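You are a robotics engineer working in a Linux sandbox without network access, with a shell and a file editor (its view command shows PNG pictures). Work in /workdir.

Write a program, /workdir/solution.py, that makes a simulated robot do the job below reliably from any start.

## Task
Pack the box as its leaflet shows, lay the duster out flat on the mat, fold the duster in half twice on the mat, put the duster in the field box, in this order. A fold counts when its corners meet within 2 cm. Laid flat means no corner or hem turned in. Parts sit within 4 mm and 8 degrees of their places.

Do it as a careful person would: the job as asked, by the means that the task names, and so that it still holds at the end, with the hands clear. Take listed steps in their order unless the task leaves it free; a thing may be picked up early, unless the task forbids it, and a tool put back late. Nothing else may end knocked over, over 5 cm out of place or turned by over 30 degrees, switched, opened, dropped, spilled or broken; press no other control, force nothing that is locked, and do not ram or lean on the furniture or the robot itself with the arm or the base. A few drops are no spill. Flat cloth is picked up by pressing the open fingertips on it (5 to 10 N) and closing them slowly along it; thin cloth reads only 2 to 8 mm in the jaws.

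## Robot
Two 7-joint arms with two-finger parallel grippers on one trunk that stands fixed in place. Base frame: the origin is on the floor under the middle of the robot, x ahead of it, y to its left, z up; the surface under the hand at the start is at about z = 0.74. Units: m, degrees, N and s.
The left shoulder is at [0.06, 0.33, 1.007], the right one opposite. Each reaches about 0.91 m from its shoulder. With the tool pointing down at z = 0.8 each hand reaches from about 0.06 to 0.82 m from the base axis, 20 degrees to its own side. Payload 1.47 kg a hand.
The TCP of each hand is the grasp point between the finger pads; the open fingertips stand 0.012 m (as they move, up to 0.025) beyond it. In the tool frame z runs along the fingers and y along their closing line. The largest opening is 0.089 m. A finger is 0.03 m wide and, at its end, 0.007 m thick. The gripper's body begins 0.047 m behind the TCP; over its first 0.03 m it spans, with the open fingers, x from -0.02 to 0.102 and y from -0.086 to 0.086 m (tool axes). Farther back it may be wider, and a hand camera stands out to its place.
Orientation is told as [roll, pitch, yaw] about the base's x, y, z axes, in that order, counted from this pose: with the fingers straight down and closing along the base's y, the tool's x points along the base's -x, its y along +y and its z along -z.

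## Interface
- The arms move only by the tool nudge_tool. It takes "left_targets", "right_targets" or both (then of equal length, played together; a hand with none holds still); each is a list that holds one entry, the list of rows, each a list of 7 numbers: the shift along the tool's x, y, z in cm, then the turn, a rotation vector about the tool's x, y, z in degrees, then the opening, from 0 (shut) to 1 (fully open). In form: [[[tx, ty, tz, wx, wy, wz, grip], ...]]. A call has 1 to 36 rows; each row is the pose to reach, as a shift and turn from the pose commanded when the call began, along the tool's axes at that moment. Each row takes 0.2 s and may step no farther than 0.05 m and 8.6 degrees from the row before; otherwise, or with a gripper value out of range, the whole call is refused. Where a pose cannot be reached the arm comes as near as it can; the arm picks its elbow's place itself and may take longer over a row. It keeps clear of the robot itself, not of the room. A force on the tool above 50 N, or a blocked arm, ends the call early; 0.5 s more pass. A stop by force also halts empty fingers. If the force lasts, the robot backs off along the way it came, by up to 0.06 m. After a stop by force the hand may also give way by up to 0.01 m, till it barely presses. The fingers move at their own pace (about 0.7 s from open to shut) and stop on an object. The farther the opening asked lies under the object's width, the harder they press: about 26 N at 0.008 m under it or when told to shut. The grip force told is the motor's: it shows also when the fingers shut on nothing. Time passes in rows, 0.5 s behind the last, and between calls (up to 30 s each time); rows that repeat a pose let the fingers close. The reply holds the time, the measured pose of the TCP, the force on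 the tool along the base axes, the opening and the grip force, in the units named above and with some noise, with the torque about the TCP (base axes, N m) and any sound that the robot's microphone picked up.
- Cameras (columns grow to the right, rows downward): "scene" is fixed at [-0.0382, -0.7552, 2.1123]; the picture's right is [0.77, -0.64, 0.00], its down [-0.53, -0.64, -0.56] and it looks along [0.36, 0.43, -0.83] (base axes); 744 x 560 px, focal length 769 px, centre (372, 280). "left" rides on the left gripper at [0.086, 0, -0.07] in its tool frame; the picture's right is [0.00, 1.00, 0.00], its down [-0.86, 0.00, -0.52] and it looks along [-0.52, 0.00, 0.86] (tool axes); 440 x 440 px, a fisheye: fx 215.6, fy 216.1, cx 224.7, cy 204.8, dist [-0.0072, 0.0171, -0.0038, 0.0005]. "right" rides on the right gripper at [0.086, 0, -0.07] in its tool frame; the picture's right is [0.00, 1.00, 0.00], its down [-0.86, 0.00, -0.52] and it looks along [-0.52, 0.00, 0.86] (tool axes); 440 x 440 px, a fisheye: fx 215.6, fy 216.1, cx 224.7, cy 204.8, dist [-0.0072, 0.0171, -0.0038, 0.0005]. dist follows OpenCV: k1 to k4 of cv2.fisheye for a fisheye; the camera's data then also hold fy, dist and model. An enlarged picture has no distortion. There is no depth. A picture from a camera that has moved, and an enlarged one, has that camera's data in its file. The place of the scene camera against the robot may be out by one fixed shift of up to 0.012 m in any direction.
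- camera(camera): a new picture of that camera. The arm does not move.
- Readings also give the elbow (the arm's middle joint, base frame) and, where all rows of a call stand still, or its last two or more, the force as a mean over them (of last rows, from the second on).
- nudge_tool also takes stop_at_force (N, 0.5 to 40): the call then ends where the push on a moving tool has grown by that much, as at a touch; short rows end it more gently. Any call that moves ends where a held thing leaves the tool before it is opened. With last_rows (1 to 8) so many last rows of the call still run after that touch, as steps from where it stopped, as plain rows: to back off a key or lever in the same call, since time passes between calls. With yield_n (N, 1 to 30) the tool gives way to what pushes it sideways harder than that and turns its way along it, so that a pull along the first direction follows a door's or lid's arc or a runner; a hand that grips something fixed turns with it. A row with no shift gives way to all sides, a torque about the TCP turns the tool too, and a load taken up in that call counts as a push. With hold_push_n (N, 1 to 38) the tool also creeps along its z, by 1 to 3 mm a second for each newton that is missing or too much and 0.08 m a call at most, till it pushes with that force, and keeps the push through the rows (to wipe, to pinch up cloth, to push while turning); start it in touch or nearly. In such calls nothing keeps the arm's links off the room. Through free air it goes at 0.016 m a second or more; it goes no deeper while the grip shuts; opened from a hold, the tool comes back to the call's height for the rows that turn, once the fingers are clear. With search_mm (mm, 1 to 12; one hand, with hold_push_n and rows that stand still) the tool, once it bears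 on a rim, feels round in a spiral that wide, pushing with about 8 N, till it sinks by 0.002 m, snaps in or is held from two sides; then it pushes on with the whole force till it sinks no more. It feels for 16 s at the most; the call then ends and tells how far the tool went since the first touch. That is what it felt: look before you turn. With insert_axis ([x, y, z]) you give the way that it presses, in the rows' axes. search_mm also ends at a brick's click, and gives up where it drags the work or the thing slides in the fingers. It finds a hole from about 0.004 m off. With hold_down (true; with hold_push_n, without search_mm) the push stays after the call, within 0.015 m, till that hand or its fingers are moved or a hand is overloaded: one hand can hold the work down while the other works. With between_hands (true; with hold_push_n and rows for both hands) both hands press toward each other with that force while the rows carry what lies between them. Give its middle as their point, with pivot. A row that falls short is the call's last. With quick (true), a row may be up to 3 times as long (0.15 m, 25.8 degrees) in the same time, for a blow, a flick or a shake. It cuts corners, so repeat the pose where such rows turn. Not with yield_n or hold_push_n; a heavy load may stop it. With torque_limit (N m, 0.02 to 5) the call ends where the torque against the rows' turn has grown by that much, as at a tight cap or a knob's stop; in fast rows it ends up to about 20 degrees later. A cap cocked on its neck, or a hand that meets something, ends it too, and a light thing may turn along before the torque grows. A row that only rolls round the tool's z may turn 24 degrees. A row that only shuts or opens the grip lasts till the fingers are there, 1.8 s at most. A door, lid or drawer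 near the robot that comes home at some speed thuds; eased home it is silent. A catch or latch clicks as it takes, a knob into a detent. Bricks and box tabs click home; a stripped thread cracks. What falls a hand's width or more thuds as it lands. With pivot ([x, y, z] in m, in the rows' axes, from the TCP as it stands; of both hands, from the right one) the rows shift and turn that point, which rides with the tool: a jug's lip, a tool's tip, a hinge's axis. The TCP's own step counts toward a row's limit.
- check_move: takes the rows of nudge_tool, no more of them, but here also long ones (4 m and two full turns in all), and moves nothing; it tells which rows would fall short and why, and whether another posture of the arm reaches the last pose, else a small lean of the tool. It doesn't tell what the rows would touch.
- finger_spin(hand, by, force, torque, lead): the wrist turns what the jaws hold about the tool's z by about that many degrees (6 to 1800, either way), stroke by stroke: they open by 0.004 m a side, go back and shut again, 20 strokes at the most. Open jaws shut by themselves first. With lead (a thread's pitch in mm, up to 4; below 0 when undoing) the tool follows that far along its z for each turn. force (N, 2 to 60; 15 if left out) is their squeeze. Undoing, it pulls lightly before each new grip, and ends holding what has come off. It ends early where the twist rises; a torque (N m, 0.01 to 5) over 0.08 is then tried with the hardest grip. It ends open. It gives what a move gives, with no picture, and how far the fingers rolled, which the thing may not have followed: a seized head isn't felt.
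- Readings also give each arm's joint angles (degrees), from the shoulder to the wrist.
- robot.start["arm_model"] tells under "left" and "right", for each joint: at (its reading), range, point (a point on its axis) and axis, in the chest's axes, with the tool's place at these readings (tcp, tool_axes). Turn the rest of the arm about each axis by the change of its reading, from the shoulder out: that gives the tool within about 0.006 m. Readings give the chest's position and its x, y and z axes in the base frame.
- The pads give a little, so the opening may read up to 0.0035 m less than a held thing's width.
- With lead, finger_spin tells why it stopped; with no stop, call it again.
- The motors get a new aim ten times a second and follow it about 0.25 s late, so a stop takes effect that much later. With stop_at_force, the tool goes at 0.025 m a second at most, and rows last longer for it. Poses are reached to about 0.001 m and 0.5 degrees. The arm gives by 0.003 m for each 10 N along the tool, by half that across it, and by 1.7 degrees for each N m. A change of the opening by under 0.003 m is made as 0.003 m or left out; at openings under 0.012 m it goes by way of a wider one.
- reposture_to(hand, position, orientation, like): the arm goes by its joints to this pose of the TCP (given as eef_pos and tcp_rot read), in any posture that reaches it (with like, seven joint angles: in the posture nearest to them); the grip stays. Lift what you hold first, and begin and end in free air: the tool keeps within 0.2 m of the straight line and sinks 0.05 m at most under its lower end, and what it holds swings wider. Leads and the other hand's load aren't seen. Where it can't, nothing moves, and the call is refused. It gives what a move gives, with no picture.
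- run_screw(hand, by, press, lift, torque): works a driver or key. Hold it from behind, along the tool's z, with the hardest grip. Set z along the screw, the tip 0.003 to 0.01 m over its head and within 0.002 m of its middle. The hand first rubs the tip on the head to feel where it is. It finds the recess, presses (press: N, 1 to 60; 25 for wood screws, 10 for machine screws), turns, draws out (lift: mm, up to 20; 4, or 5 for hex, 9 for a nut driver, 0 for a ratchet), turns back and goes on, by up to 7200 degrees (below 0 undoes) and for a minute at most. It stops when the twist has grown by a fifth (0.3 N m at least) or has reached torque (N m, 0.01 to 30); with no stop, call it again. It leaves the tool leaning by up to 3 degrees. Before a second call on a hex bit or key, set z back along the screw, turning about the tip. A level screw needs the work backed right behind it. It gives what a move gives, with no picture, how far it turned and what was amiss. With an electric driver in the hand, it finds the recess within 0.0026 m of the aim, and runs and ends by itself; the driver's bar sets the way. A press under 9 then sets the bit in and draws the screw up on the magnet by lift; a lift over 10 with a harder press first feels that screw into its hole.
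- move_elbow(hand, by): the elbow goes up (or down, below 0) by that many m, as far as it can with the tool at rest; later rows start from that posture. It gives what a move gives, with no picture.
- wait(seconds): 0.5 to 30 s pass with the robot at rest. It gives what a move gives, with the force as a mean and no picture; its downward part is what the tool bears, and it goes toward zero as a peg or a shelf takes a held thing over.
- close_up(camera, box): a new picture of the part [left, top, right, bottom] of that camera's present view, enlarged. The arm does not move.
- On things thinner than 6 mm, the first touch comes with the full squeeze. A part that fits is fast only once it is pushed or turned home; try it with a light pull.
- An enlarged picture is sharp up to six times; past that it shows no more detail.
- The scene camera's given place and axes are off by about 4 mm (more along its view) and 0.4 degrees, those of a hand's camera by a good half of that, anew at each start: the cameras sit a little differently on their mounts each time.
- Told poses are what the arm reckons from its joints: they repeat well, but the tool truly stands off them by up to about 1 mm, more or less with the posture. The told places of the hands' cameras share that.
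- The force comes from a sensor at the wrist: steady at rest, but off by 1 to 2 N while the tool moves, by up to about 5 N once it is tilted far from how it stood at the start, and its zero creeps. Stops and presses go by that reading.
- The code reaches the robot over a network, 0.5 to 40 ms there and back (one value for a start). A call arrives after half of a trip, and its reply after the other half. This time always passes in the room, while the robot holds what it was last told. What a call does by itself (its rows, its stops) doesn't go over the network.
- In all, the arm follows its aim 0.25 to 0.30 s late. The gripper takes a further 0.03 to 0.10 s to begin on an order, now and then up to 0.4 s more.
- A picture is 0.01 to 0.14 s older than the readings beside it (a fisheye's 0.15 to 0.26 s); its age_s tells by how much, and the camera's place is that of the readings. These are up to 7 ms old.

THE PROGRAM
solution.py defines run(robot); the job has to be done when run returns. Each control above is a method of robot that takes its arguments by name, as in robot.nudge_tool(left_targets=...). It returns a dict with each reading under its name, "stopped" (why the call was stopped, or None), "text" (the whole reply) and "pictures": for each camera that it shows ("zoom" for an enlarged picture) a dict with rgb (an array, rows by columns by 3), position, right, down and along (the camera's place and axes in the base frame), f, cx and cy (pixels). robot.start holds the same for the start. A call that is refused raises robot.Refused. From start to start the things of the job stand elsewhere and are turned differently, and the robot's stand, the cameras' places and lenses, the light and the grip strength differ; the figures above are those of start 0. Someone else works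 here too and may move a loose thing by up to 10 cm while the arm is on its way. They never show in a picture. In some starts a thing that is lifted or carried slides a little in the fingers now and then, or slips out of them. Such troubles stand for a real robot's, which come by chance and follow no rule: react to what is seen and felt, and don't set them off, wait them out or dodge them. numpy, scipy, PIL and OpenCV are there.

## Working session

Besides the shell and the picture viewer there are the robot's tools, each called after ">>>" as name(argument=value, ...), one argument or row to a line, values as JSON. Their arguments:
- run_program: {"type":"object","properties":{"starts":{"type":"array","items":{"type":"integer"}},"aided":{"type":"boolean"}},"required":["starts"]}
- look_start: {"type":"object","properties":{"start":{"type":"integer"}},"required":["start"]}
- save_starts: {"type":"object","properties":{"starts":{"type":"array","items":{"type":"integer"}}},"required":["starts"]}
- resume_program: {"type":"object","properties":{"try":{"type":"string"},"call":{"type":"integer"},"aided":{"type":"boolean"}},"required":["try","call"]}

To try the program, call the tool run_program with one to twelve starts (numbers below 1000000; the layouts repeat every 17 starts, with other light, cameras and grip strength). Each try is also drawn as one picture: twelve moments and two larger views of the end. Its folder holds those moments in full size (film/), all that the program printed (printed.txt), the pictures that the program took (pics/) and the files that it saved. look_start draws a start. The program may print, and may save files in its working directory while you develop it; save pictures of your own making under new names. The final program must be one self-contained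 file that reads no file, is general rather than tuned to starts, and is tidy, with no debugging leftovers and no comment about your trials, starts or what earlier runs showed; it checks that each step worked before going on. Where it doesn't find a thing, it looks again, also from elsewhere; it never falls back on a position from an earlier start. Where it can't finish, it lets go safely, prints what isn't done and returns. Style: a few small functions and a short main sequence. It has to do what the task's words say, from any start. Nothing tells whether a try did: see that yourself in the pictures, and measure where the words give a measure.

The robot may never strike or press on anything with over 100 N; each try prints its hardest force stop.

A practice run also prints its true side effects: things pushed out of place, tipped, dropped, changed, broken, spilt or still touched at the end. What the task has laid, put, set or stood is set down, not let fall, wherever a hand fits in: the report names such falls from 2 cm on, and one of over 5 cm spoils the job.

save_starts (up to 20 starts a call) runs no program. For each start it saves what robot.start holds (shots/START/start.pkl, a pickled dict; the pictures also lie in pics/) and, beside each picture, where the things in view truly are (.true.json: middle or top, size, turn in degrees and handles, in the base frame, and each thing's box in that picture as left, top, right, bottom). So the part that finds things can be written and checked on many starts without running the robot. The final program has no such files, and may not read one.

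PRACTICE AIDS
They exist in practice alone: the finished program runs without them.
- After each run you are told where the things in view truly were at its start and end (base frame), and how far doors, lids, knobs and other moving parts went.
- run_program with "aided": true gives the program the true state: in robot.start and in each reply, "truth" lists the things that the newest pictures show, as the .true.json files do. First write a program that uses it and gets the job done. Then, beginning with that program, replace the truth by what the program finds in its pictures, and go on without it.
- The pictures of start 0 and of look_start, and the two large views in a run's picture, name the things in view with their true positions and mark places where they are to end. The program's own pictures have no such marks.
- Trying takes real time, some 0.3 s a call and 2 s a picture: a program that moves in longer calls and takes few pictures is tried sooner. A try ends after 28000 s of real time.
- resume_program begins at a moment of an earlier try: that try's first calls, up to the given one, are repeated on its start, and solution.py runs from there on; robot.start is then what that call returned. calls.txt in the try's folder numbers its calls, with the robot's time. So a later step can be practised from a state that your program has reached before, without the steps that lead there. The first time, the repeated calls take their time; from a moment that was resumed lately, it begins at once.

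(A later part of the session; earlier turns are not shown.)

```bash
cd /workdir; cat dev/pack.py
```

```text
# ---------------------------------------------------------------- packing the box

HOVER = 0.93                        # height of the TCP with the fingertips over the tallest part
SLIDE = 0.02                        # how far a part may slide down in the jaws
SUNK = FOAM_TOP - BOX_FLOOR
# Spots on the mat, from its middle: for changing a grip, and for parts that are in the way.
NEAR_SPOTS, FAR_SPOTS = [(-0.12, -0.13), (-0.12, -0.03)], [(-0.1, 0.07), (-0.18, 0.09), (-0.06, 0)]


def hand_place(q):
    """The hand at a pose, as a place whose z runs from the fingertips to the wrist and whose x points away from the camera."""
    return np.r_[np.c_[orient(q[3], q[4:6]) @ TOOL_DOWN, q[:3]], [[0, 0, 0, 1]]]


def tips(width):
    """How far the fingertips stand beyond the TCP."""
    return LOW - TABLE - retreat(width / FULL_OPEN)


def backed(q, by):
    """A pose drawn back along the fingers."""
    return np.r_[put(hand_place(q), [0, 0, by]), q[3:]]


def clearance(q, points):
    """The least gap between the hand at a pose and these points."""
    u, v, rise = put(np.linalg.inv(hand_place(q)), points).T
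    rise, half = rise + tips(q[6] * FULL_OPEN), q[6] * FULL_OPEN / 2
    fingers = [abs(u) - 0.0175, 0.9 * (abs(v) - half - 0.007 - 0.47 * rise), -rise]
    body = [u - 0.025, -u - 0.105, abs(v) - 0.088, 0.79 * abs(v) - 0.61 * u - 0.088, 0.07 - rise]
    return min(np.max(fingers, 0).min(), np.max(body, 0).min())


class Grip:
    """A hold on a part: the place of the hand in the part's axes, and the width between the jaws."""

    def __init__(self, kind, hand):
        self.kind, self.hand = kind, hand
        self.width = kind.size[int(abs(hand[1, 1]) > 0.7)]
        self.fits = upright(hand) and (kind.round or abs(hand[1, 1]) > 0.7 and (kind is PACK or hand[0, 0] < 0))
        self.squeeze = 0.005 if kind.round else 0.008

    def pose(self, place, gap=None):
        """The hand's pose with the part at this place, and the jaws shut on it or this much wider."""
        hand = place @ self.hand
        yaw, lean = angles(hand[:3, :3] @ TOOL_DOWN)
        ahead = azimuth('right', hand[:3, 3])
        return pose(hand[:3, 3], ahead + (yaw - ahead) % 360, lean, (self.width + (gap or -self.squeeze)) / FULL_OPEN)

    def place(self, q):
        """Where the part is with the hand at this pose."""
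        return hand_place(q) @ np.linalg.inv(self.hand)

    def clearance(self, q, points):
        """The least gap between these points and the hand with its part."""
        return min(clearance(q, points), self.kind.clearance(self.place(q), points))


def grip_at(kind, fingertips):
    """The grip with the fingertips at this place in the part's axes."""
    return Grip(kind, moved(fingertips, [0, 0, tips(Grip(kind, fingertips).width)]))


def grips_from_above(kind, place):
    """The grips on the upper end of a standing part or across a lying one, as (flaw, grip)."""
    if abs(place[2, 2]) > 0.7:
        end = np.eye(4) if upright(place) else moved(np.eye(4), 2 * kind.middle, [180, 0, 0])
        for turn, rise in itertools.product(range(0, 360, 10 if kind.round else 90), (0, 0.005, 0.01, 0.015)):
            grip = grip_at(kind, end @ frame(0, 0, turn, kind.hold + rise))
            yield 0.3 * rise + 0.01 * (not grip.fits), grip
    else:
        for turn, roll, along, sink in itertools.product((0, 180), (0, -22, 22), (0, -0.012, 0.012, -0.024, 0.024), (0.012, 0.004, -0.008)):
            middle = put(place, [0, 0, 0.45 * kind.shoulder + along])
            depth = min(sink, middle[2] - TABLE - (0.014 if roll else 0.003))
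            if depth > (0.001 if kind.round else 0.011 + middle[2] - put(place, kind.corners)[:, 2].max()):
                fingertips = moved(moved(frame(*middle[:2], bearing(place[:, 2]) + turn, middle[2]), [0, 0, 0], [roll, 0, 0]), [0, 0, -depth])
                yield 0.1 * abs(along) - 0.3 * depth + 0.0004 * abs(roll), grip_at(kind, np.linalg.inv(place) @ fingertips)


class Packer:
    def __init__(self, arms, mat):
        self.arms, self.mat, self.error, self.gains = arms, mat, np.zeros(6), np.ones(3)
        self.box, self.loose, self.packed, self.grip = None, [], 0, None
        self.suspect, self.failed, self.searches = None, [], 0
        # The backs of the signs on the next table.
        self.signs = np.array([[x, mat[1] - 0.69, z] for x in np.arange(0.2, 0.9, 0.01) for z in (0.76, 0.88, 1.005)])

    def slot(self, index):
        return moved(self.box, [FOAM_X, SLOTS[index][1], BOX_FLOOR], [0, 0, -90])

    def bay(self):
        """The box's free compartment."""
        return Rect(*put(self.box, [BAY_X, 0, 0])[:2], bearing(self.box[:, 0]), 0.195, 0.242)

    def known(self):
        return self.loose + [(SLOTS[i][0], self.slot(i)) for i in range(self.packed)]

    def missing(self):
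        kinds = [kind for kind, _ in SLOTS]
        return [kind for kind in dict.fromkeys(kinds) if kinds.count(kind) > sum(k is kind for k, _ in self.known())]

    def obstacles(self, but=None):
        walls = [put(self.box, beads(corners)) for corners, _ in RIM + FOAM + HOLES]
        return np.vstack([put(place, kind.skin) for kind, place in self.known() if place is not but] + walls + [self.signs])

    def go(self, poses, **options):
        if not self.arms.move({'right': poses}, **options):
            raise Trouble('the hand was stopped on its way')

    # ---- looking

    def view(self, centre, height, yaw=90):
        self.arms.aim_camera({'right': reaching('right', [*(np.asarray(centre[:2]) - 0.05 * unit(yaw)), height], yaw, 1)})

    def look(self, points, error=None):
        pic = remounted(self.arms.zoom('right', points), self.error if error is None else error)
        return {**pic, 'rgb': np.uint8(np.clip(pic['rgb'] * self.gains, 0, 255))}

    def locate_box(self):
        """Finds the box, and from two opposite views its exact place and the error of the camera's mount."""
        stages = [(0.015, RIM + FOAM), (0.008, RIM + FOAM)] + [(reach, RIM + FOAM + HOLES) for reach in (0.004, 0.002, 0.001)]
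        for centre in self.mat + [[0, -0.44], [-0.08, -0.55], [-0.08, -0.3]]:
            self.view(centre, 1.14)
            pic = self.look(square(centre, (0.3, 0.24)))
            box, self.gains = find_box(pic, centre), self.gains * colour_gains(pic)
            if box is not None:
                pics = []
                for yaw in (270, 90):
                    self.view(put(box, [FOAM_X, 0, 0]), 0.99, yaw)
                    pics.append(self.look(square(box[:2, 3], (0.15, 0.14), TABLE + BOX[2]), np.zeros(6)))
                box, share, error = fit_box(pics, box, stages, calibrate=True)
                note('BOX', box[:2, 3] * 1000, round(bearing(box[:, 0]), 2), round(share, 2), error * [1e3, 1e3, 1e3, 1, 1, 1])  # debug
                if share > 0.3:
                    self.box, self.error = box, self.error if self.packed else error
                    return
        raise Trouble('the field box is not in sight')

    def may_rest(self, kind, centre, radius, in_slots):
        """A test whether a place is near this point, within reach, and clear of the foam and of the known parts."""
        to_foam, known = np.linalg.inv(moved(self.box, [FOAM_X, 0, 0])), [put(place, k.middle) for k, place in self.known()]

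        def allowed(place):
            spine = put(place, np.outer(np.linspace(0, 2, 5), kind.middle))
            return (dist(spine[2, :2], centre[:2]) < radius and dist(spine[2, :2], SHOULDER['right'][:2]) < 0.69 and 0.2 < spine[2, 0] < 0.735
                    and (in_slots and upright(place) or (abs(put(to_foam, spine)) > [0.03, 0.125, FOAM_TOP - 0.01]).any(1).all())
                    and all(dist(spine[2], middle) > 0.022 for middle in known))
        return allowed

    def explained(self):
        """The solids whose colours in a picture need no other part to explain them."""
        parts = [(put(place, kind.corners), colour) for kind, place in self.known() for _, colour in kind.solids + kind.labels]
        return parts + [(put(self.box, corners), 'wood') for corners, _ in HOLES]

    def examine(self, kind, middle):
        """Looks at a spot from two sides, and lists the part if it is there."""
        over, pics = [middle[0], max(middle[1], self.mat[1] - 0.59), 0.975], []
        for yaw in (90, 270) if self.arms.now('right')[3] < 180 else (270, 90):
            self.arms.aim_camera({'right': reaching('right', over, yaw + (0, 40, -30)[self.searches % 3], 0.6)})
            pics.append(self.look(square(middle, (0.095, 0.095), 0.785)))
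            keep('examine', pics[-1], self.arms)  # debug
        score, place = find_in_space(pics, kind, self.may_rest(kind, middle, 0.06, True), self.explained())
        note('EXAMINE', kind.name, middle, round(score, 2), *(() if place is None else (put(place, kind.middle), 'tilt', round(np.degrees(np.arccos(place[2, 2]))), truth_near(kind, place))))  # debug
        if score > max(0.52, 0.62 - 0.025 * self.searches) and self.may_rest(kind, middle, 0.08, True)(place):
            flat = levelled(kind, place)
            self.loose.append((kind, flat if abs(put(flat, kind.corners) - put(place, kind.corners)).max() < 0.008 else place))

    def survey(self):
        """Lists the parts that are not packed yet. While some are missing, it looks farther round, and for fallen ones."""
        self.loose, examined = [], []
        near, aside = (put(self.box, [0.165, -0.01, 0])[:2], 90), (self.mat + [-0.14, -0.03], 90)
        others = [(self.box[:2, 3], 90), (put(self.box, [0.2, -0.03, 0])[:2], 270), (self.mat + [0.08, -0.17], 270), (near[0] + [0.05, -0.1], 90)]
        for index, (centre, yaw) in enumerate([near, aside, near] + others + [aside]):
            self.view(centre, 1.14, yaw)
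            pic = self.look(square(centre + [0.04, 0], (0.17, 0.22), 0.82))
            keep('survey', pic, self.arms)  # debug
            for kind in self.missing():
                found = find_standing(pic, kind, self.may_rest(kind, centre, 0.3, False))
                note('SURVEY', index, kind.name, [(round(s, 2), np.round(p[:2, 3] * 1000).tolist(), round(bearing(p[:, 0]))) for s, p in found if s > 0.4])  # debug
                for score, place in found:
                    if score > (0.72 if kind is CHECKER else 0.62) and kind is not self.suspect and kind in self.missing():
                        self.loose.append((kind, place))
            for kind in self.missing() if index > 1 else ():
                for score, place in find_fallen(pic, kind, self.may_rest(kind, centre, 0.3, True), self.explained())[:20]:
                    middle = put(place, kind.middle)
                    fresh = all(dist(middle[:2], m[:2]) > 0.05 for k, m in examined if k is kind) and self.may_rest(kind, centre, 0.3, True)(place)
                    if fresh and score > (0.6 if kind is PACK else 0.5) - 0.035 * (index - 2) and kind in self.missing():
                        examined.append((kind, middle))
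                        self.examine(kind, middle)
            if not self.missing():
                return

    def seated(self):
        """Whether the next slot holds its part."""
        kind, place = SLOTS[self.packed][0], self.slot(self.packed)
        q = pose([*place[:2, 3], HOVER + 0.01], bearing(self.box[:, 0]) + 90, grip=0.6)
        if dist(q[:3], self.arms.pos('right')) > 0.02:
            self.arms.aim_camera({'right': q})
        pic = self.look(put(place, prism(0.07, 0.07, SUNK, kind.size[2])))
        keep('placed', pic, self.arms)  # debug
        score = max(resemblance(pic, kind, moved(place, [x, y, 0]), SUNK)[0] for x in (-0.002, 0, 0.002) for y in (-0.002, 0, 0.002))
        note('SEATED', kind.name, round(score, 2), truth_near(kind, place))  # debug
        return score > 0.6

    # ---- taking

    def grips(self, kind, place):
        """The ways to take a part, as (merit, grip)."""
        others = self.obstacles(but=place)
        others = np.vstack([others[np.linalg.norm(others[:, :2] - place[:2, 3], axis=1) < 0.25], [0, 0, 0]])
        for flaw, grip in grips_from_above(kind, place):
            q = grip.pose(place, 0.012)
            gap, strain = clearance(q, others), wrist_turn('right', q, q[3])
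            failures = sum(dist(q[:3], f[:3]) < 0.01 and abs(q[3] - f[3]) < 30 for f in self.failed)
            if gap > 0.002 and strain < 166 and failures < 2:
                yield (min(gap, 0.012) - flaw - 0.00001 * abs(q[3] - 90) - 0.1 * max(0, hull(q)[:, 0].max() - 0.75)
                       - 0.0003 * max(0, strain - 150) - 0.005 * failures), grip

    def choose(self):
        """The part for the next slot or, if the fingers have no room there, a part beside it."""
        wanted = [(kind, place) for kind, place in self.loose if kind is SLOTS[self.packed][0]]
        self.searches = 0 if wanted else self.searches + 1
        if not wanted:
            raise Trouble('the next part is not in sight')
        apart = [min(dist(put(place, kind.middle)[:2], put(w, k.middle)[:2]) for k, w in wanted) for kind, place in self.loose]
        options = [(merit - 0.02 * (not upright(place)) - 10 * d, (kind, place))
                   for d, (kind, place) in zip(apart, self.loose) if d < 0.15 for merit, _ in self.grips(kind, place)]
        return max(options, key=lambda option: option[0], default=(0, wanted[0]))[1]

    def inspect(self, kind, place, q):
        """Corrects a standing part's place by a close look from above this pose."""
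        height = max(HOVER, *(put(p, k.corners)[:, 2].max() + 0.045 for k, p in self.loose))
        if self.arms.pos('right')[2] < 1:
            self.go([self.arms.now('right') + 0.06 * UP, pose([*q[:2], 0.99], q[3], grip=q[6])], quick=True)
        self.arms.aim_camera({'right': pose([*q[:2], height], q[3], grip=q[6])})
        pic = self.look(put(place, prism(0.07, 0.07, 0, kind.size[2])))
        keep('hover', pic, self.arms)  # debug
        score, seen = next(iter(find_standing(pic, kind, lambda p: dist(p[:2, 3], place[:2, 3]) < 0.03)), (0, place))
        note('HOVER', round(score, 2), np.round(seen[:2, 3] * 1000, 1), round(bearing(seen[:, 0]), 1), upright(seen), truth_near(kind, seen))  # debug
        if score < 0.6:
            raise Trouble('the part is not where it was')
        place[:] = seen

    def approach(self, kind, place):
        """The grip for a part, or None. Over one that was only seen from afar, it hovers till a close look confirms its place."""
        arms, afar = self.arms, kind is not self.suspect and place[2, 2] > 0.999 and place[2, 3] < TABLE + 0.001
        for looks in range(5):
            def here(q):
                return looks > 0 and dist(q[:2], arms.pos('right')[:2]) < 0.015 and abs(q[3] - arms.now('right')[3]) < 25
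            _, grip = max(self.grips(kind, place), key=lambda g: g[0] + 0.003 * here(g[1].pose(place)), default=(0, None))
            note('GRIP', kind.name, *(() if grip is None else (grip.fits, grip.pose(place), 'gap', round(clearance(grip.pose(place, 0.012), self.obstacles(but=place)), 4))))  # debug
            if grip is None or not afar or here(grip.pose(place)):
                break
            self.inspect(kind, place, grip.pose(place, 0.012))
        return grip

    def descend(self, q, last, force):
        """Goes to a pose from above, and feels its way over the last stretch along the fingers."""
        near = backed(q, last)
        self.go([near + max(0, self.arms.pos('right')[2] - near[2]) * UP, near], step=0.035)
        self.arms.move({'right': [q]}, stop_at_force=force)

    def take(self, grip, place):
        arms, q = self.arms, grip.pose(place, 0.012)
        self.failed.append(q)
        self.descend(q, put(np.linalg.inv(hand_place(q)) @ place, grip.kind.corners)[:, 2].max() + tips(grip.width) + 0.008, 6)
        note('TAKE', 1000 * (arms.pos('right') - q[:3]), arms.force('right'))  # debug
        if dist(arms.pos('right'), q[:3]) > 0.007:
            raise Trouble('the fingers meet something')
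        arms.send({'right': [arms.but('right', grip=grip.pose(place)[6])] * 2})
        self.grip = Grip(grip.kind, np.linalg.inv(place) @ hand_place(arms.now('right')))
        self.loose = [(k, p) for k, p in self.loose if p is not place]
        self.check_hold()
        self.failed.pop()

    def pull_clear(self, kind, place):
        """Slides or rolls a lying part sideways, into the open, under the shut fingertips."""
        things, middle = self.obstacles(but=place), put(place, [0, 0, 0.5 * kind.shoulder])
        sides = bearing(place[:, 2]) + np.array([90, -90])
        side = max(sides, key=lambda b: kind.clearance(frame(*0.03 * unit(b), 0, 0.03) @ place, things) + clearance(
            pose([*(middle[:2] + 0.04 * unit(b)), LOW], b), things))
        top = np.r_[middle[:2] + 0.004 * unit(side), middle[2] + tips(0)]
        poses = [pose(top, azimuth('right', top) + (yaw - azimuth('right', top)) % 360) for yaw in (side, side + 180)]
        q = max(poses, key=lambda q: min(0.003, clearance(q + 0.012 * UP, things)) - 0.001 * max(0, wrist_turn('right', q, q[3]) - 150))
        stroke, gain = (0.018, 0.009) if kind.round else (0.035, 0.035)
        for done in np.arange(0, 0.03, gain):
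            self.descend(shifted(q, side, done), 0.04, 2)
            self.arms.send({'right': [shifted(self.arms.now('right'), side, t * stroke) for t in (0, 0.2, 0.4, 0.6, 0.8, 1, 1)]}, hold_push_n=4)
            note('PULL', self.arms.pos('right'), self.arms.force('right'))  # debug
            self.go([self.arms.now('right') + 0.012 * UP])
        self.let_go()

    def holding(self):
        return self.grip is not None and abs(self.arms.width('right') - self.grip.width) < 0.003

    def check_hold(self):
        if not self.holding():
            raise Trouble('the part is not in the jaws')

    # ---- putting

    def carry(self, goal):
        """Carries the part to a little above this pose, just high enough to clear what stands on the way even if it slides."""
        start, things, goal = self.arms.now('right'), self.obstacles(), goal + (SLIDE + 0.01) * UP
        way = np.linspace(start, goal, 30)
        height = next((z for z in np.arange(max(start[2] + SLIDE, goal[2]), 1.04, 0.005)
                       if all(self.grip.clearance(q + (z - SLIDE - q[2]) * UP, things) > 0.008 for q in way)), 1.04)
        note('CARRY', round(height, 3))  # debug
        self.go([np.r_[q[:2], height, q[3:6], goal[6]] for q in (start, start, goal)] + [goal] * 3, step=0.04)
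        self.check_hold()

    def regauge(self):
        """Sees how the upright part really sits in the jaws."""
        kind, q = self.grip.kind, self.arms.now('right')
        place = self.grip.place(q)
        pic = self.look(put(place, prism(0.06, 0.06, -0.03, kind.size[2])))
        keep('held', pic, self.arms)  # debug
        seen, score = fit_held(pic, kind, place)
        rel = np.linalg.inv(place) @ seen  # debug
        note('HELD', round(score, 2), rel[:3, 3] * 1000, Rot.from_matrix(rel[:3, :3]).as_rotvec(degrees=True), truth_near(kind, seen))  # debug
        if score > 0.6:
            self.grip = Grip(kind, np.linalg.inv(seen) @ hand_place(q))

    def lower(self, q, force):
        """Goes down toward a pose till the part bears on something; returns the way that is left."""
        self.arms.move({'right': [q - 0.004 * UP]}, step=0.005, stop_at_force=force)
        note('DOWN', round(1000 * (self.arms.pos('right')[2] - q[2]), 1), self.arms.force('right'), self.arms.state['right_torque'])  # debug
        return self.arms.pos('right')[2] - q[2]

    def let_go(self):
        """Opens the jaws a little and draws the fingers out along their length."""
        arms = self.arms
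        q, self.grip = arms.but('right', grip=min(1, (arms.width('right') + 0.012) / FULL_OPEN)), None
        back = backed(q, 0.045)
        high = back + max(0, HOVER + 0.01 - back[2]) * UP
        arms.send({'right': [q]})
        arms.move({'right': [back, high] + [pose(high[:3], q[3], grip=q[6])] * 2})

    def insert(self):
        arms, kind = self.arms, self.grip.kind
        self.grip = Grip(kind, frame(0, 0, 180, self.grip.hand[2, 3]))
        self.carry(self.grip.pose(self.slot(self.packed)) + (BOX[2] - BOX_FLOOR) * UP)
        pic = self.look(put(self.slot(self.packed), prism(0.16, 0.12, 0.03, 0.04)))
        keep('slot', pic, arms)  # debug
        box, share, _ = fit_box([pic], self.box, [(reach, RIM + FOAM + HOLES) for reach in (0.003, 0.0015, 0.001)])
        note('SLOT', (put(box, [FOAM_X, SLOTS[self.packed][1], 0]) - self.slot(self.packed)[:3, 3])[:2] * 1000, round(bearing(box[:, 0]), 2), round(share, 2))  # debug
        if share < 0.38:
            raise Trouble('the box is not where it was')
        self.box = box
        self.regauge()
        q = self.grip.pose(self.slot(self.packed))
        self.go([q + (SUNK + 0.012) * UP, q + (SUNK + 0.006) * UP])
        if self.lower(q, 5) > SUNK - 0.008 and self.holding():
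            arms.send({'right': [arms.now('right')] * 3}, hold_push_n=10, search_mm=4)
            note('SEARCH', 1000 * (arms.pos('right') - q[:3]), arms.force('right'), arms.state['right_torque'])  # debug
        if arms.pos('right')[2] - q[2] > SUNK - 0.008:
            raise Trouble('the part does not find its slot')
        self.let_go()

    def set_down(self, place, spots, turns, room=0.02):
        """Puts the part on the mat, tilted as at this place, at the spot and turn that leave room and spare the wrist."""
        grip, things = self.grip, self.obstacles()

        def resting(spot, turn):
            turned = frame(0, 0, turn) @ place
            corners = put(turned, grip.kind.corners)
            return frame(*(self.mat + spot - corners.mean(0)[:2]), 0, TABLE - corners[:, 2].min()) @ turned

        def merit(place):
            q = grip.pose(place, 0.03)
            return min(room, grip.clearance(q, things)) - 0.001 * max(0, wrist_turn('right', q, q[3]) - 130)
        place = max((resting(spot, turn) for spot in spots for turn in turns), key=merit)
        self.carry(grip.pose(place))
        self.lower(grip.pose(place), 2.5)
        self.let_go()
        return place

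    def set_aside(self, spots):
        """Puts the part on the mat; if it is upright, turned so that it can be taken as its slot needs it."""
        place = levelled(self.grip.kind, self.grip.place(self.arms.now('right')))
        self.set_down(place, spots, np.arange(-90, 90, 30) - bearing(place[:, 0 if abs(place[2, 2]) > 0.7 else 2]))

    def stand_up(self):
        """Lays the lying part on the mat, takes it aslant there and tips it upright."""
        kind, heading = self.grip.kind, azimuth('right', self.mat + NEAR_SPOTS[0]) + 90
        place = levelled(kind, self.grip.place(self.arms.now('right')))
        middle = put(self.set_down(place, NEAR_SPOTS, [heading - bearing(place[:, 2])], 0.05), kind.middle)
        listed = len(self.loose)
        self.examine(kind, middle)
        if len(self.loose) == listed or abs(self.loose[-1][1][2, 2]) > 0.3:
            raise Trouble('the part does not lie where it was laid')
        place = self.loose[-1][1]
        tip = put(place, [0, 0, kind.hold - 0.012])
        aslant = moved(frame(*tip[:2], bearing(place[:, 2]), max(tip[2] - 0.003, TABLE + 0.014)), [0, 0, 0], [0, 50, 0])
        self.take(grip_at(kind, np.linalg.inv(place) @ aslant), place)
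        self.go([self.grip.pose(place) + 0.07 * UP])
        self.set_down(np.eye(4), NEAR_SPOTS, [heading + 90 - bearing(self.grip.hand[:, 1])], 0.04)

    def handle(self, kind, place):
        """Brings a part one step nearer to its slot, or out of the way. Tells whether it went into its slot."""
        grip = self.approach(kind, place)
        if grip is None:
            if abs(place[2, 2]) > 0.7:
                raise Trouble('the fingers have no room')
            self.pull_clear(kind, place)
            return False
        self.take(grip, place)
        if kind is not SLOTS[self.packed][0]:
            self.set_aside(FAR_SPOTS)
        elif place[2, 2] < -0.7:
            self.set_down(moved(np.eye(4), [0, 0, 0], [0, 130, 0]), NEAR_SPOTS, azimuth('right', self.mat + NEAR_SPOTS[0]) + np.array([90, -90]), 0.04)
        elif not upright(place):
            self.stand_up()
        elif not grip.fits:
            self.set_aside(NEAR_SPOTS + FAR_SPOTS)
        else:
            self.insert()
            return True
        return False

    def recover(self):
        """After trouble, frees the hand and sees anew where the box is."""
        try:
            if self.holding():
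                self.set_aside(NEAR_SPOTS + FAR_SPOTS)
        except Trouble:
            pass
        self.let_go()
        self.locate_box()

    def pack(self):
        self.locate_box()
        for attempt in range(40):
            kind = SLOTS[self.packed][0]
            try:
                self.survey()
                kind, place = self.choose()
                self.packed += self.handle(kind, place) and self.seated()
                self.suspect = None if upright(place) else kind
            except Trouble as trouble:
                note('TROUBLE', trouble, [(t['name'][:6], t['centre'], t['tilt']) for t in _things(self.arms.robot.camera(camera='right')) if t['name'] == kind.name])  # debug
                self.recover()
                self.packed += self.seated()
                self.suspect = kind
            if self.packed == len(SLOTS):
                return
        raise Trouble('the box is not packed')


def locate_mat(arms):
    """The middle of the mat, as the left hand's camera sees it."""
    for centre, yaw in (([0.48, 0.07], 270), ([0.48, 0.07], 90), ([0.44, 0.15], 250), ([0.5, 0], 270)):
        arms.aim_camera({'left': reaching('left', [*(centre - 0.05 * unit(yaw)), 1.2], yaw, 1)})
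        mat = find_mat(arms.zoom('left', square(centre, (0.32, 0.4))), centre)
        if mat is not None:
            return mat
    raise Trouble('the mat is not in sight')
```

```bash
cd /workdir; cat dev/see.py; cat dev/debug.py; cat dev/guard.py; cat dev/mk.sh; cat dev/stw.py; cat dev/rel.py; ls runs | tail -30
```

```text
# ---------------------------------------------------------------- seeing the duster

DUSTER = np.array([0.410, 0.311])


def yellowness(rgb):
    r, g, b = cv2.split(cv2.GaussianBlur(rgb.astype(np.float32), (0, 0), 0.8))
    return np.where(g > 0.6 * r, (np.minimum(r, g) - b) / (r + g + b + 15), 0).astype(np.float32)


def largest(mask):
    labels, n = ndimage.label(mask)
    return ndimage.binary_fill_holes(labels == 1 + np.argmax(np.bincount(labels.ravel())[1:])) if n else mask


class Rect:
    """A level rectangle: its middle, the bearing of its first side, and its two side lengths."""

    def __init__(self, x, y, angle, length, width):
        self.centre, self.angle, self.size = np.array([x, y]), angle, np.array([length, width])
        self.axes = np.array([unit(angle), unit(angle + 90)])

    def at(self, a, b):
        """The point at these shares (-1 to 1) of the half sides."""
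        return self.centre + (np.array([a, b]) * self.size / 2) @ self.axes

    def outside(self, points):
        """How far the points lie outside the rim; negative inside."""
        return (abs((points - self.centre) @ self.axes.T) - self.size / 2).max(-1)

    def corners(self):
        return np.array([self.at(a, b) for a, b in ((1, 1), (-1, 1), (-1, -1), (1, -1))])


class Outline:
    """The outline of the yellow cloth in a picture, laid on a level plan."""

    def __init__(self, pic, plan, allowed=True):
        self.image = sample(pic, plan.points)
        self.plan = plan
        rough = largest(ndimage.binary_opening((sample(pic, plan.points, yellowness(pic['rgb'])) > 0.13) & allowed, iterations=2))
        if rough.sum() * plan.res ** 2 < 0.003:
            raise Trouble('the duster is not in sight')
        tint = self.image.astype(np.float32) @ np.float32([0.5, 0.5, -1])
        core = ndimage.binary_erosion(rough, iterations=7)
        level = cv2.GaussianBlur(tint * core, (0, 0), 10) / (cv2.GaussianBlur(np.float32(core), (0, 0), 10) + 1e-6)
        self.mask = largest(core | rough & (tint > 0.5 * level))
        self.area = self.mask.sum() * plan.res ** 2
        self.centre = plan.xy(np.argwhere(self.mask).mean(0)[::-1])
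        raw = max(cv2.findContours(self.mask.astype(np.uint8), cv2.RETR_EXTERNAL, cv2.CHAIN_APPROX_NONE)[0], key=len)
        raw = ndimage.gaussian_filter1d(plan.xy(raw[:, 0]), 1.5, axis=0, mode='wrap')
        arc = np.r_[0, np.cumsum(np.linalg.norm(np.diff(raw, axis=0), axis=1))]
        self.rim = np.stack([np.interp(np.arange(0, arc[-1], 0.001), arc, raw[:, i]) for i in (0, 1)], 1)
        if cv2.contourArea(np.float32(self.rim), oriented=True) < 0:
            self.rim = self.rim[::-1]

    def index(self, p):
        return np.argmin(np.linalg.norm(self.rim - p, axis=1))

    def nearest(self, p):
        return self.rim[self.index(p)]

    def stretch(self, p, q):
        """The rim from p counterclockwise to q."""
        i, j = self.index(p), self.index(q)
        return np.roll(self.rim, -i, 0)[:(j - i) % len(self.rim) + 1]

    def tips(self, span=30, widest=135):
        """Convex bends of the outline as (point, inward bearing, angle), sharpest first."""
        ahead, behind = (np.roll(self.rim, -k, 0) - self.rim for k in (span, -span))
        first = np.degrees(np.arctan2(ahead[:, 1], ahead[:, 0]))
        angle = (np.degrees(np.arctan2(behind[:, 1], behind[:, 0])) - first) % 360
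        peaks = np.flatnonzero((angle == ndimage.minimum_filter1d(angle, span + 1, mode='wrap')) & (angle < widest))
        return [(self.rim[i], first[i] + angle[i] / 2, angle[i]) for i in sorted(peaks, key=lambda i: angle[i])]

    def sides(self):
        """Pairs of tips that may end a side of the cloth, as (flaw, first tip, second tip, full length), counterclockwise."""
        for (p, _, a), (q, _, b) in itertools.permutations(self.tips(widest=150), 2):
            bow = (self.stretch(p, q) - p) @ unit(bearing(q - p) - 90)
            if 0.24 < dist(p, q) < 0.44 and bow.max() < 0.06:
                length = DUSTER[int(dist(p, q) < 0.335)]
                yield abs(dist(p, q) - length) + 0.5 * bow.max() - 0.3 * bow.min() + 0.0006 * (abs(a - 92) + abs(b - 92)), p, q, length

    def light(self, points):
        """The brightness at these points, on a scale of ratios."""
        image = cv2.GaussianBlur(np.log(self.image[..., 0] + 10.0), (0, 0), 0.9)
        return ndimage.map_coordinates(image, np.moveaxis((points - self.plan.origin) / self.plan.res, -1, 0), order=1)

    def setback(self, corner, along, inward):
        """How far inside the outline the top layer's edge, a dark line, runs up to a corner."""
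        s, t = (v[..., None] for v in np.meshgrid(np.arange(0.015, 0.055, 0.001), np.arange(0, 0.05, 0.001)))
        lines = np.array([corner + s * along + (t + slope * (s - 0.01)) * inward for slope in np.linspace(-0.25, 0.25, 11)])
        profiles = np.percentile(self.light(lines), 60, axis=2)
        flanks = np.maximum(profiles[:, 1:], profiles[:, :-1])
        dips = (np.minimum(flanks[:, :-7], flanks[:, 7:]) - profiles[:, 4:-4]).max(0)
        return 0.001 * (4 + np.flatnonzero((dips == ndimage.maximum_filter1d(dips, 7)) & (dips > 0.04)).max(initial=-4))

    def seam(self, tip, other):
        """How clearly the edge from a tip to the notch before another tip goes on across the cloth, as an upper layer's does."""
        between = min(self.stretch(tip, other), self.stretch(other, tip), key=len)
        notch = between[np.argmax(abs((between - tip) @ unit(bearing(other - tip) + 90)))]
        s, t = (v[..., None] for v in np.meshgrid(np.arange(0.012, 0.07, 0.001), np.arange(-0.008, 0.008, 0.001)))
        lines = np.array([notch + s * unit(way) + t * unit(way + 90) for way in bearing(notch - tip) + np.arange(-15, 16, 3)])
        profiles = np.median(self.light(lines), axis=2)
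        return abs(profiles[:, 3:] - profiles[:, :-3]).max()

    def fit(self, size, free=False):
        """The rectangle of this size (if free: of about this size) that the most of the outline follows."""
        rim, trials = self.rim[::4], []
        for angle in range(0, 180, 2):
            axes = np.array([unit(angle), unit(angle + 90)])
            lo, hi = np.percentile(rim @ axes.T, [4, 96], axis=0) + [size / 2, -size / 2]
            trials += [[*(np.array([a, b]) @ axes), angle, *size] for a in (lo[0], hi[0]) for b in (lo[1], hi[1])]
        start = min(trials, key=lambda t: abs(np.clip(Rect(*t).outside(rim), -0.015, 0.04)).mean())
        n = 5 if free else 3
        best = optimize.least_squares(lambda v: Rect(*v, *start[n:]).outside(rim), start[:n], loss='cauchy',
                                      f_scale=0.003, x_scale=[1, 1, 200, 1, 1][:n]).x
        return Rect(*best, *start[n:])

    def corner_gaps(self, rect):
        return np.array([dist(c, self.nearest(c)) for c in rect.corners()])

    def bias(self, rect):
        """How much longer the first diagonal is than the second; the two limp corners of the cloth draw in."""
        a, b, c, d = (self.rim[np.argmax(self.rim @ unit(rect.angle + turn))] for turn in (45, 135, 225, 315))
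        return dist(a, c) - dist(b, d)
import time as _time
np.set_printoptions(precision=3, suppress=True, linewidth=250)
_T0 = _time.time()
_LOG = open('log.txt', 'w')
def _things(r):
    t = r.get('truth')
    return [] if t is None else t['things'] if isinstance(t, dict) else t
def _find(r, name):
    return [t for t in _things(r) if t['name'] == name]
_n = [0]
def note(*w):
    if w[0] == 'sent':
        r = w[1]
        extra = [l[:150] for l in r['text'].split('\n') if not l.startswith(('time_s', 'left_', 'right_', 'chest', 'left joints allow', 'right joints allow', 'stops so far'))]
        s = f"  [{_time.time()-_T0:.0f}s sim {r['time_s']}] {w[2]} rows " + ' | '.join(f"{h[0]} {r[h+'_eef_pos']} {r[h+'_tcp_rot']} F {r[h+'_force']} w {r[h+'_gripper_width']} e {np.round(r[h+'_elbow'],2).tolist()} q7 {r[h+'_joint angles'][6]:.0f}" for h in HANDS) + (f'\n  NOTE {extra}' if extra else '')
    elif w[0] == 'picture':
        d = _find(w[1], 'duster')
        s = "  picture" + (f" TRUTH {d[0]['own_corners']} open {d[0]['lies_open']} top {d[0]['top_z']}" if d else '')
    else:
        s = ' '.join(str(v) for v in w)
    _LOG.write(s + '\n'); _LOG.flush()
def show(name, im):
    _n[0] += 1
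    cv2.imwrite(f'dbg{_n[0]:02d}_{name}.png', im[..., ::-1] if im.ndim == 3 else im)
def resumed(robot):
    if 'left' not in (robot.start.get('pictures') or {}):
        pics = {c: robot.camera(camera=c)['pictures'][c] for c in (*HANDS, 'scene')}
        robot.start['pictures'] = pics
def jaws(arms, h, name, r=0.045):
    A = arms.axes(h); p = arms.pos(h)
    pts = [p + A @ [0, b * r, 0.015 + c * r] for b in (-1, 1) for c in (-1, 1)]
    cam = lens(arms, h); uv = project(cam, np.array([p + A @ [0, 0, 0.015]]))[0]; k = int(r / 0.12 * 216)
    reply = arms.robot.close_up(camera=h, box=[int(np.clip(v, 0, 440)) for v in (uv[0] - k, uv[1] - k, uv[0] + k, uv[1] + k)])
    note('picture', reply)
    show(name + h[0], reply['pictures']['zoom']['rgb'])
def spot(arms, h, p, name, r=0.05):
    pic = arms.zoom(h, [[p[0] + a * r, p[1] + b * r, TABLE] for a in (-1, 1) for b in (-1, 1)])
    show(name + h[0], pic['rgb'])
def draw(o, marks=(), rect=None):
    im = o.image.copy()
    px = lambda p: tuple(int(v) for v in ((np.asarray(p[:2]) - o.plan.origin) / o.plan.res)[::-1])
    for p in marks:
        cv2.circle(im, px(p), 7, (255, 0, 0), 2)
    if rect is not None:
        for p in rect.corners():
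            cv2.circle(im, px(p), 2, (0, 0, 255), -1)
    return im[::-1, ::-1]
def variant(robot, n, salt=0):
    return int(abs(np.asarray(robot.start['pictures']['scene']['position']).sum()) * 1e4 // (1 + 6 * salt)) % n
def layout(robot):
    T = {0: [0.694, 0.086], 1: [0.592, 0.066], 2: [0.619, 0.193], 3: [0.666, 0.005], 4: [0.688, 0.021], 5: [0.691, 0.079], 6: [0.652, 0.01], 7: [0.58, 0.056], 8: [0.673, 0.103], 9: [0.575, 0.004], 10: [0.607, 0.083], 11: [0.612, 0.044], 13: [0.625, 0.031], 14: [0.607, 0.072], 15: [0.614, 0.017], 16: [0.622, 0.074]}
    c = _find(robot.start, 'duster')[0]['centre'][:2]
    return min(T, key=lambda k: dist(T[k], c))
def truth_of(arms):
    return _find(arms.robot.close_up(camera='left', box=[0, 0, 440, 440]), 'duster') or _find(arms.robot.close_up(camera='right', box=[0, 0, 440, 440]), 'duster')
def report(d, o, rect, name):
    C = sorted(rect.corners(), key=lambda c: (c[0] < rect.centre[0], c[1] < rect.centre[1]))
    show(name, draw(o, rect=rect)[40:640, 60:660])
    T = truth_of(d.arms)
    note('REPORT', name, round(d.arms.state['time_s']), 's share', round(o.area / DUSTER.prod(), 3), 'off', round(1000 * abs(rect.outside(o.rim)).max()), 'bias', round(1000 * o.bias(rect)), 'gaps', [round(1000 * dist(c, o.nearest(c))) for c in C],
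         *(('true', [round(1000 * min(dist(c, t[:2]) for t in T[0]['own_corners'])) - 6 for c in C], T[0]['lies_open'], T[0]['top_z']) if T else ()))
def meet(arms, name, rect=None):
    T = truth_of(arms)
    if T:
        C = np.array(T[0]['own_corners']); D = np.linalg.norm(C[:, None] - C, axis=2) * 1000
        note('STAGE', name, round(arms.state['time_s']), 's', *(() if rect is None else (rect.size.round(3),)), 'd', sorted(int(v) for v in D[np.triu_indices(4, 1)] if v < 200), 'top', T[0]['top_z'], 'open', T[0]['lies_open'])
        note('corners', name, C.tolist())
        if max(D.ravel()) < 150: trace(arms, name, 90 if rect is None else rect.angle)
def side(arms, name, hands=HANDS, box=(125, 110, 325, 310)):
    ims = []
    for h in hands:
        reply = arms.robot.close_up(camera=h, box=list(box))
        ims.append(reply['pictures']['zoom']['rgb'])
    T = _find(reply, 'duster')
    note('SIDE', name, {h: arms.width(h) for h in HANDS}, T and T[0]['own_corners'])
    show(name, np.hstack(ims))
import pickle as _pickle
_KEPT = []
_LAST = [[]]
_note0 = note
def note(*w):
    if w[0] == 'picture':
        _LAST[0] = _things(w[1])
    _note0(*w)
def keep(name, pic, arms):
    _KEPT.append(dict(name=name, pic={k: v for k, v in pic.items() if not (isinstance(v, np.ndarray) and v.ndim == 2)}, pos=arms.pos('right'), axes=arms.axes('right'), width=arms.width('right'), things=_LAST[0], time=arms.state['time_s']))
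    _pickle.dump(_KEPT, open('data.pkl', 'wb'))
def truth_near(kind, place):
    T = [t for t in _LAST[0] if t['name'] == kind.name]
    if not T:
        return None
    c = put(place, [0, 0, kind.size[2] / 2])
    t = min(T, key=lambda t: dist(t['centre'], c))
    return 'true-est', np.round((t['centre'] - c) * 1000, 1).tolist(), 'yaw', 0 if kind.round else round(wrap(t['yaw'] - bearing(place[:, 0]), 180 if kind is PACK else 360), 1), 'tilt', t['tilt']
def trace(arms, name, along, points=None):
    T = truth_of(arms)
    if T:
        points = points or {h: arms.pos(h)[:2] for h in HANDS}
        C = np.array(T[0]['own_corners']); A = np.array([unit(along), unit(along + 90)]); o = (points['left'] + points['right']) / 2
        note('TRACE', name, round(along, 1), (np.c_[(C[:, :2] - o) @ A.T, C[:, 2] - TABLE] * 1000).round().astype(int).tolist(), 'hands', [((points[h] - o) @ A.T * 1000).round(1).tolist() for h in HANDS])
def study(d, packet):
    corner = packet.rect.at(1, -1)
    for yaw in (90, 140):
        d.arms.aim_camera({'right': pose([*(corner - 0.0 * unit(yaw + 180)), 0.85], yaw, grip=1), 'left': d.parked('left')})
        keep('corner', d.arms.zoom('right', square(corner, (0.045, 0.045))), d.arms)
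        show('corner', _KEPT[-1]['pic']['rgb'])


_run = run
def run(robot):
    try:
        _run(robot)
    except Exception:
        import traceback
        note(traceback.format_exc())
        print('EXC', traceback.format_exc().strip().split('\n')[-1][:100])
cd /workdir; cat dev/core.py dev/debug.py dev/see.py dev/fit.py dev/models.py dev/pack.py dev/cloth.py dev/$1 dev/guard.py > solution.py; python3 -m py_compile solution.py
import glob,re,sys,ast,numpy as np
for d in sorted(glob.glob('/workdir/runs/0[789]*_start*')):
    try: L=open(d+'/log.txt').read().split('\n')
    except: continue
    out=[];seen=False
    for i,l in enumerate(L):
        if re.match(r"widths [0-9]",l):
            prev=[re.search(r"'right': ([0-9.]+)",k).group(1) for k in L[max(0,i-120):i] if k.startswith("widths {'right'")]
            st=[k for k in L[i:i+40] if k.startswith(('STAGE stowed','INBOX'))]
            fo=[k for k in L[:i] if k.startswith('STAGE fold')]
            print(d.split('/')[-1],prev,'carried',l.split()[1],'|',fo and fo[-1][fo[-1].index(' d '):][:38],'|',[s[s.find('s d ')+2:][:38] if s.startswith('STAGE') else s for s in st])
import sys,glob,ast,numpy as np
# corners relative to BI, named by where they lay in the strip
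for run in sys.argv[1:]:
  for d in sorted(glob.glob(f'/workdir/runs/{run}_start*'),key=lambda d:int(d.split('start')[-1])):
    print(d.split('/')[-1]); order=None
    for l in open(d+'/log.txt'):
        if l.startswith(('NUDGE','VARIANT','INBOX','TROUBLE')): print('   ',l.strip()[:100])
        if not l.startswith('TRACE'): continue
        name=l.split()[1]; C=np.array(ast.literal_eval(l[l.index('[['):l.index(' hands')]))
        if name=='flat':
            top=set(np.argsort(C[:,1])[:2]); continue
        if name in('pinch1','hang1','pinch2'): continue
        if name=='strip':
            if 'top' not in dir() or order is None and not any(k.startswith('TRACE flat') for k in open(d+'/log.txt')):
                top={'1':{0,3},'7':{1,2}}[d.split('start')[-1]]
            key=lambda up,plus:[i for i in range(4) if (i in top)==up and (C[i,0]>0)==plus][0]
            order=[key(True,False),key(False,False),key(False,True),key(True,True)]
            S=C[order]; print('    strip  BO-BI',(S[0]-S[1]).tolist(),'TO-TI',(S[3]-S[2]).tolist(),order); continue
        if order is None: continue
        S=C[order]; R=S-[*S[1,:2],0]
        D=np.linalg.norm(S[:,None]-S,axis=2).max(); Dxy=np.linalg.norm(S[:,None,:2]-S[:,:2],axis=2).max()
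        print(f'    {name:12s} BO {str(R[0].tolist()):16s} TI {str(R[2].tolist()):16s} TO {str(R[3].tolist()):16s} BIz {S[1,2]:2d} xy {Dxy:.0f} 3d {D:.0f}')
092_start84
092_start85
092_start86
092_start87
092_start88
092_start89
092_start90
093_start100
093_start101
093_start103
093_start104
093_start91
093_start92
093_start93
093_start94
093_start95
093_start96
093_start98
093_start99
094_start105
094_start106
094_start107
094_start108
094_start109
094_start110
094_start111
094_start112
094_start113
094_start115
094_start117
```

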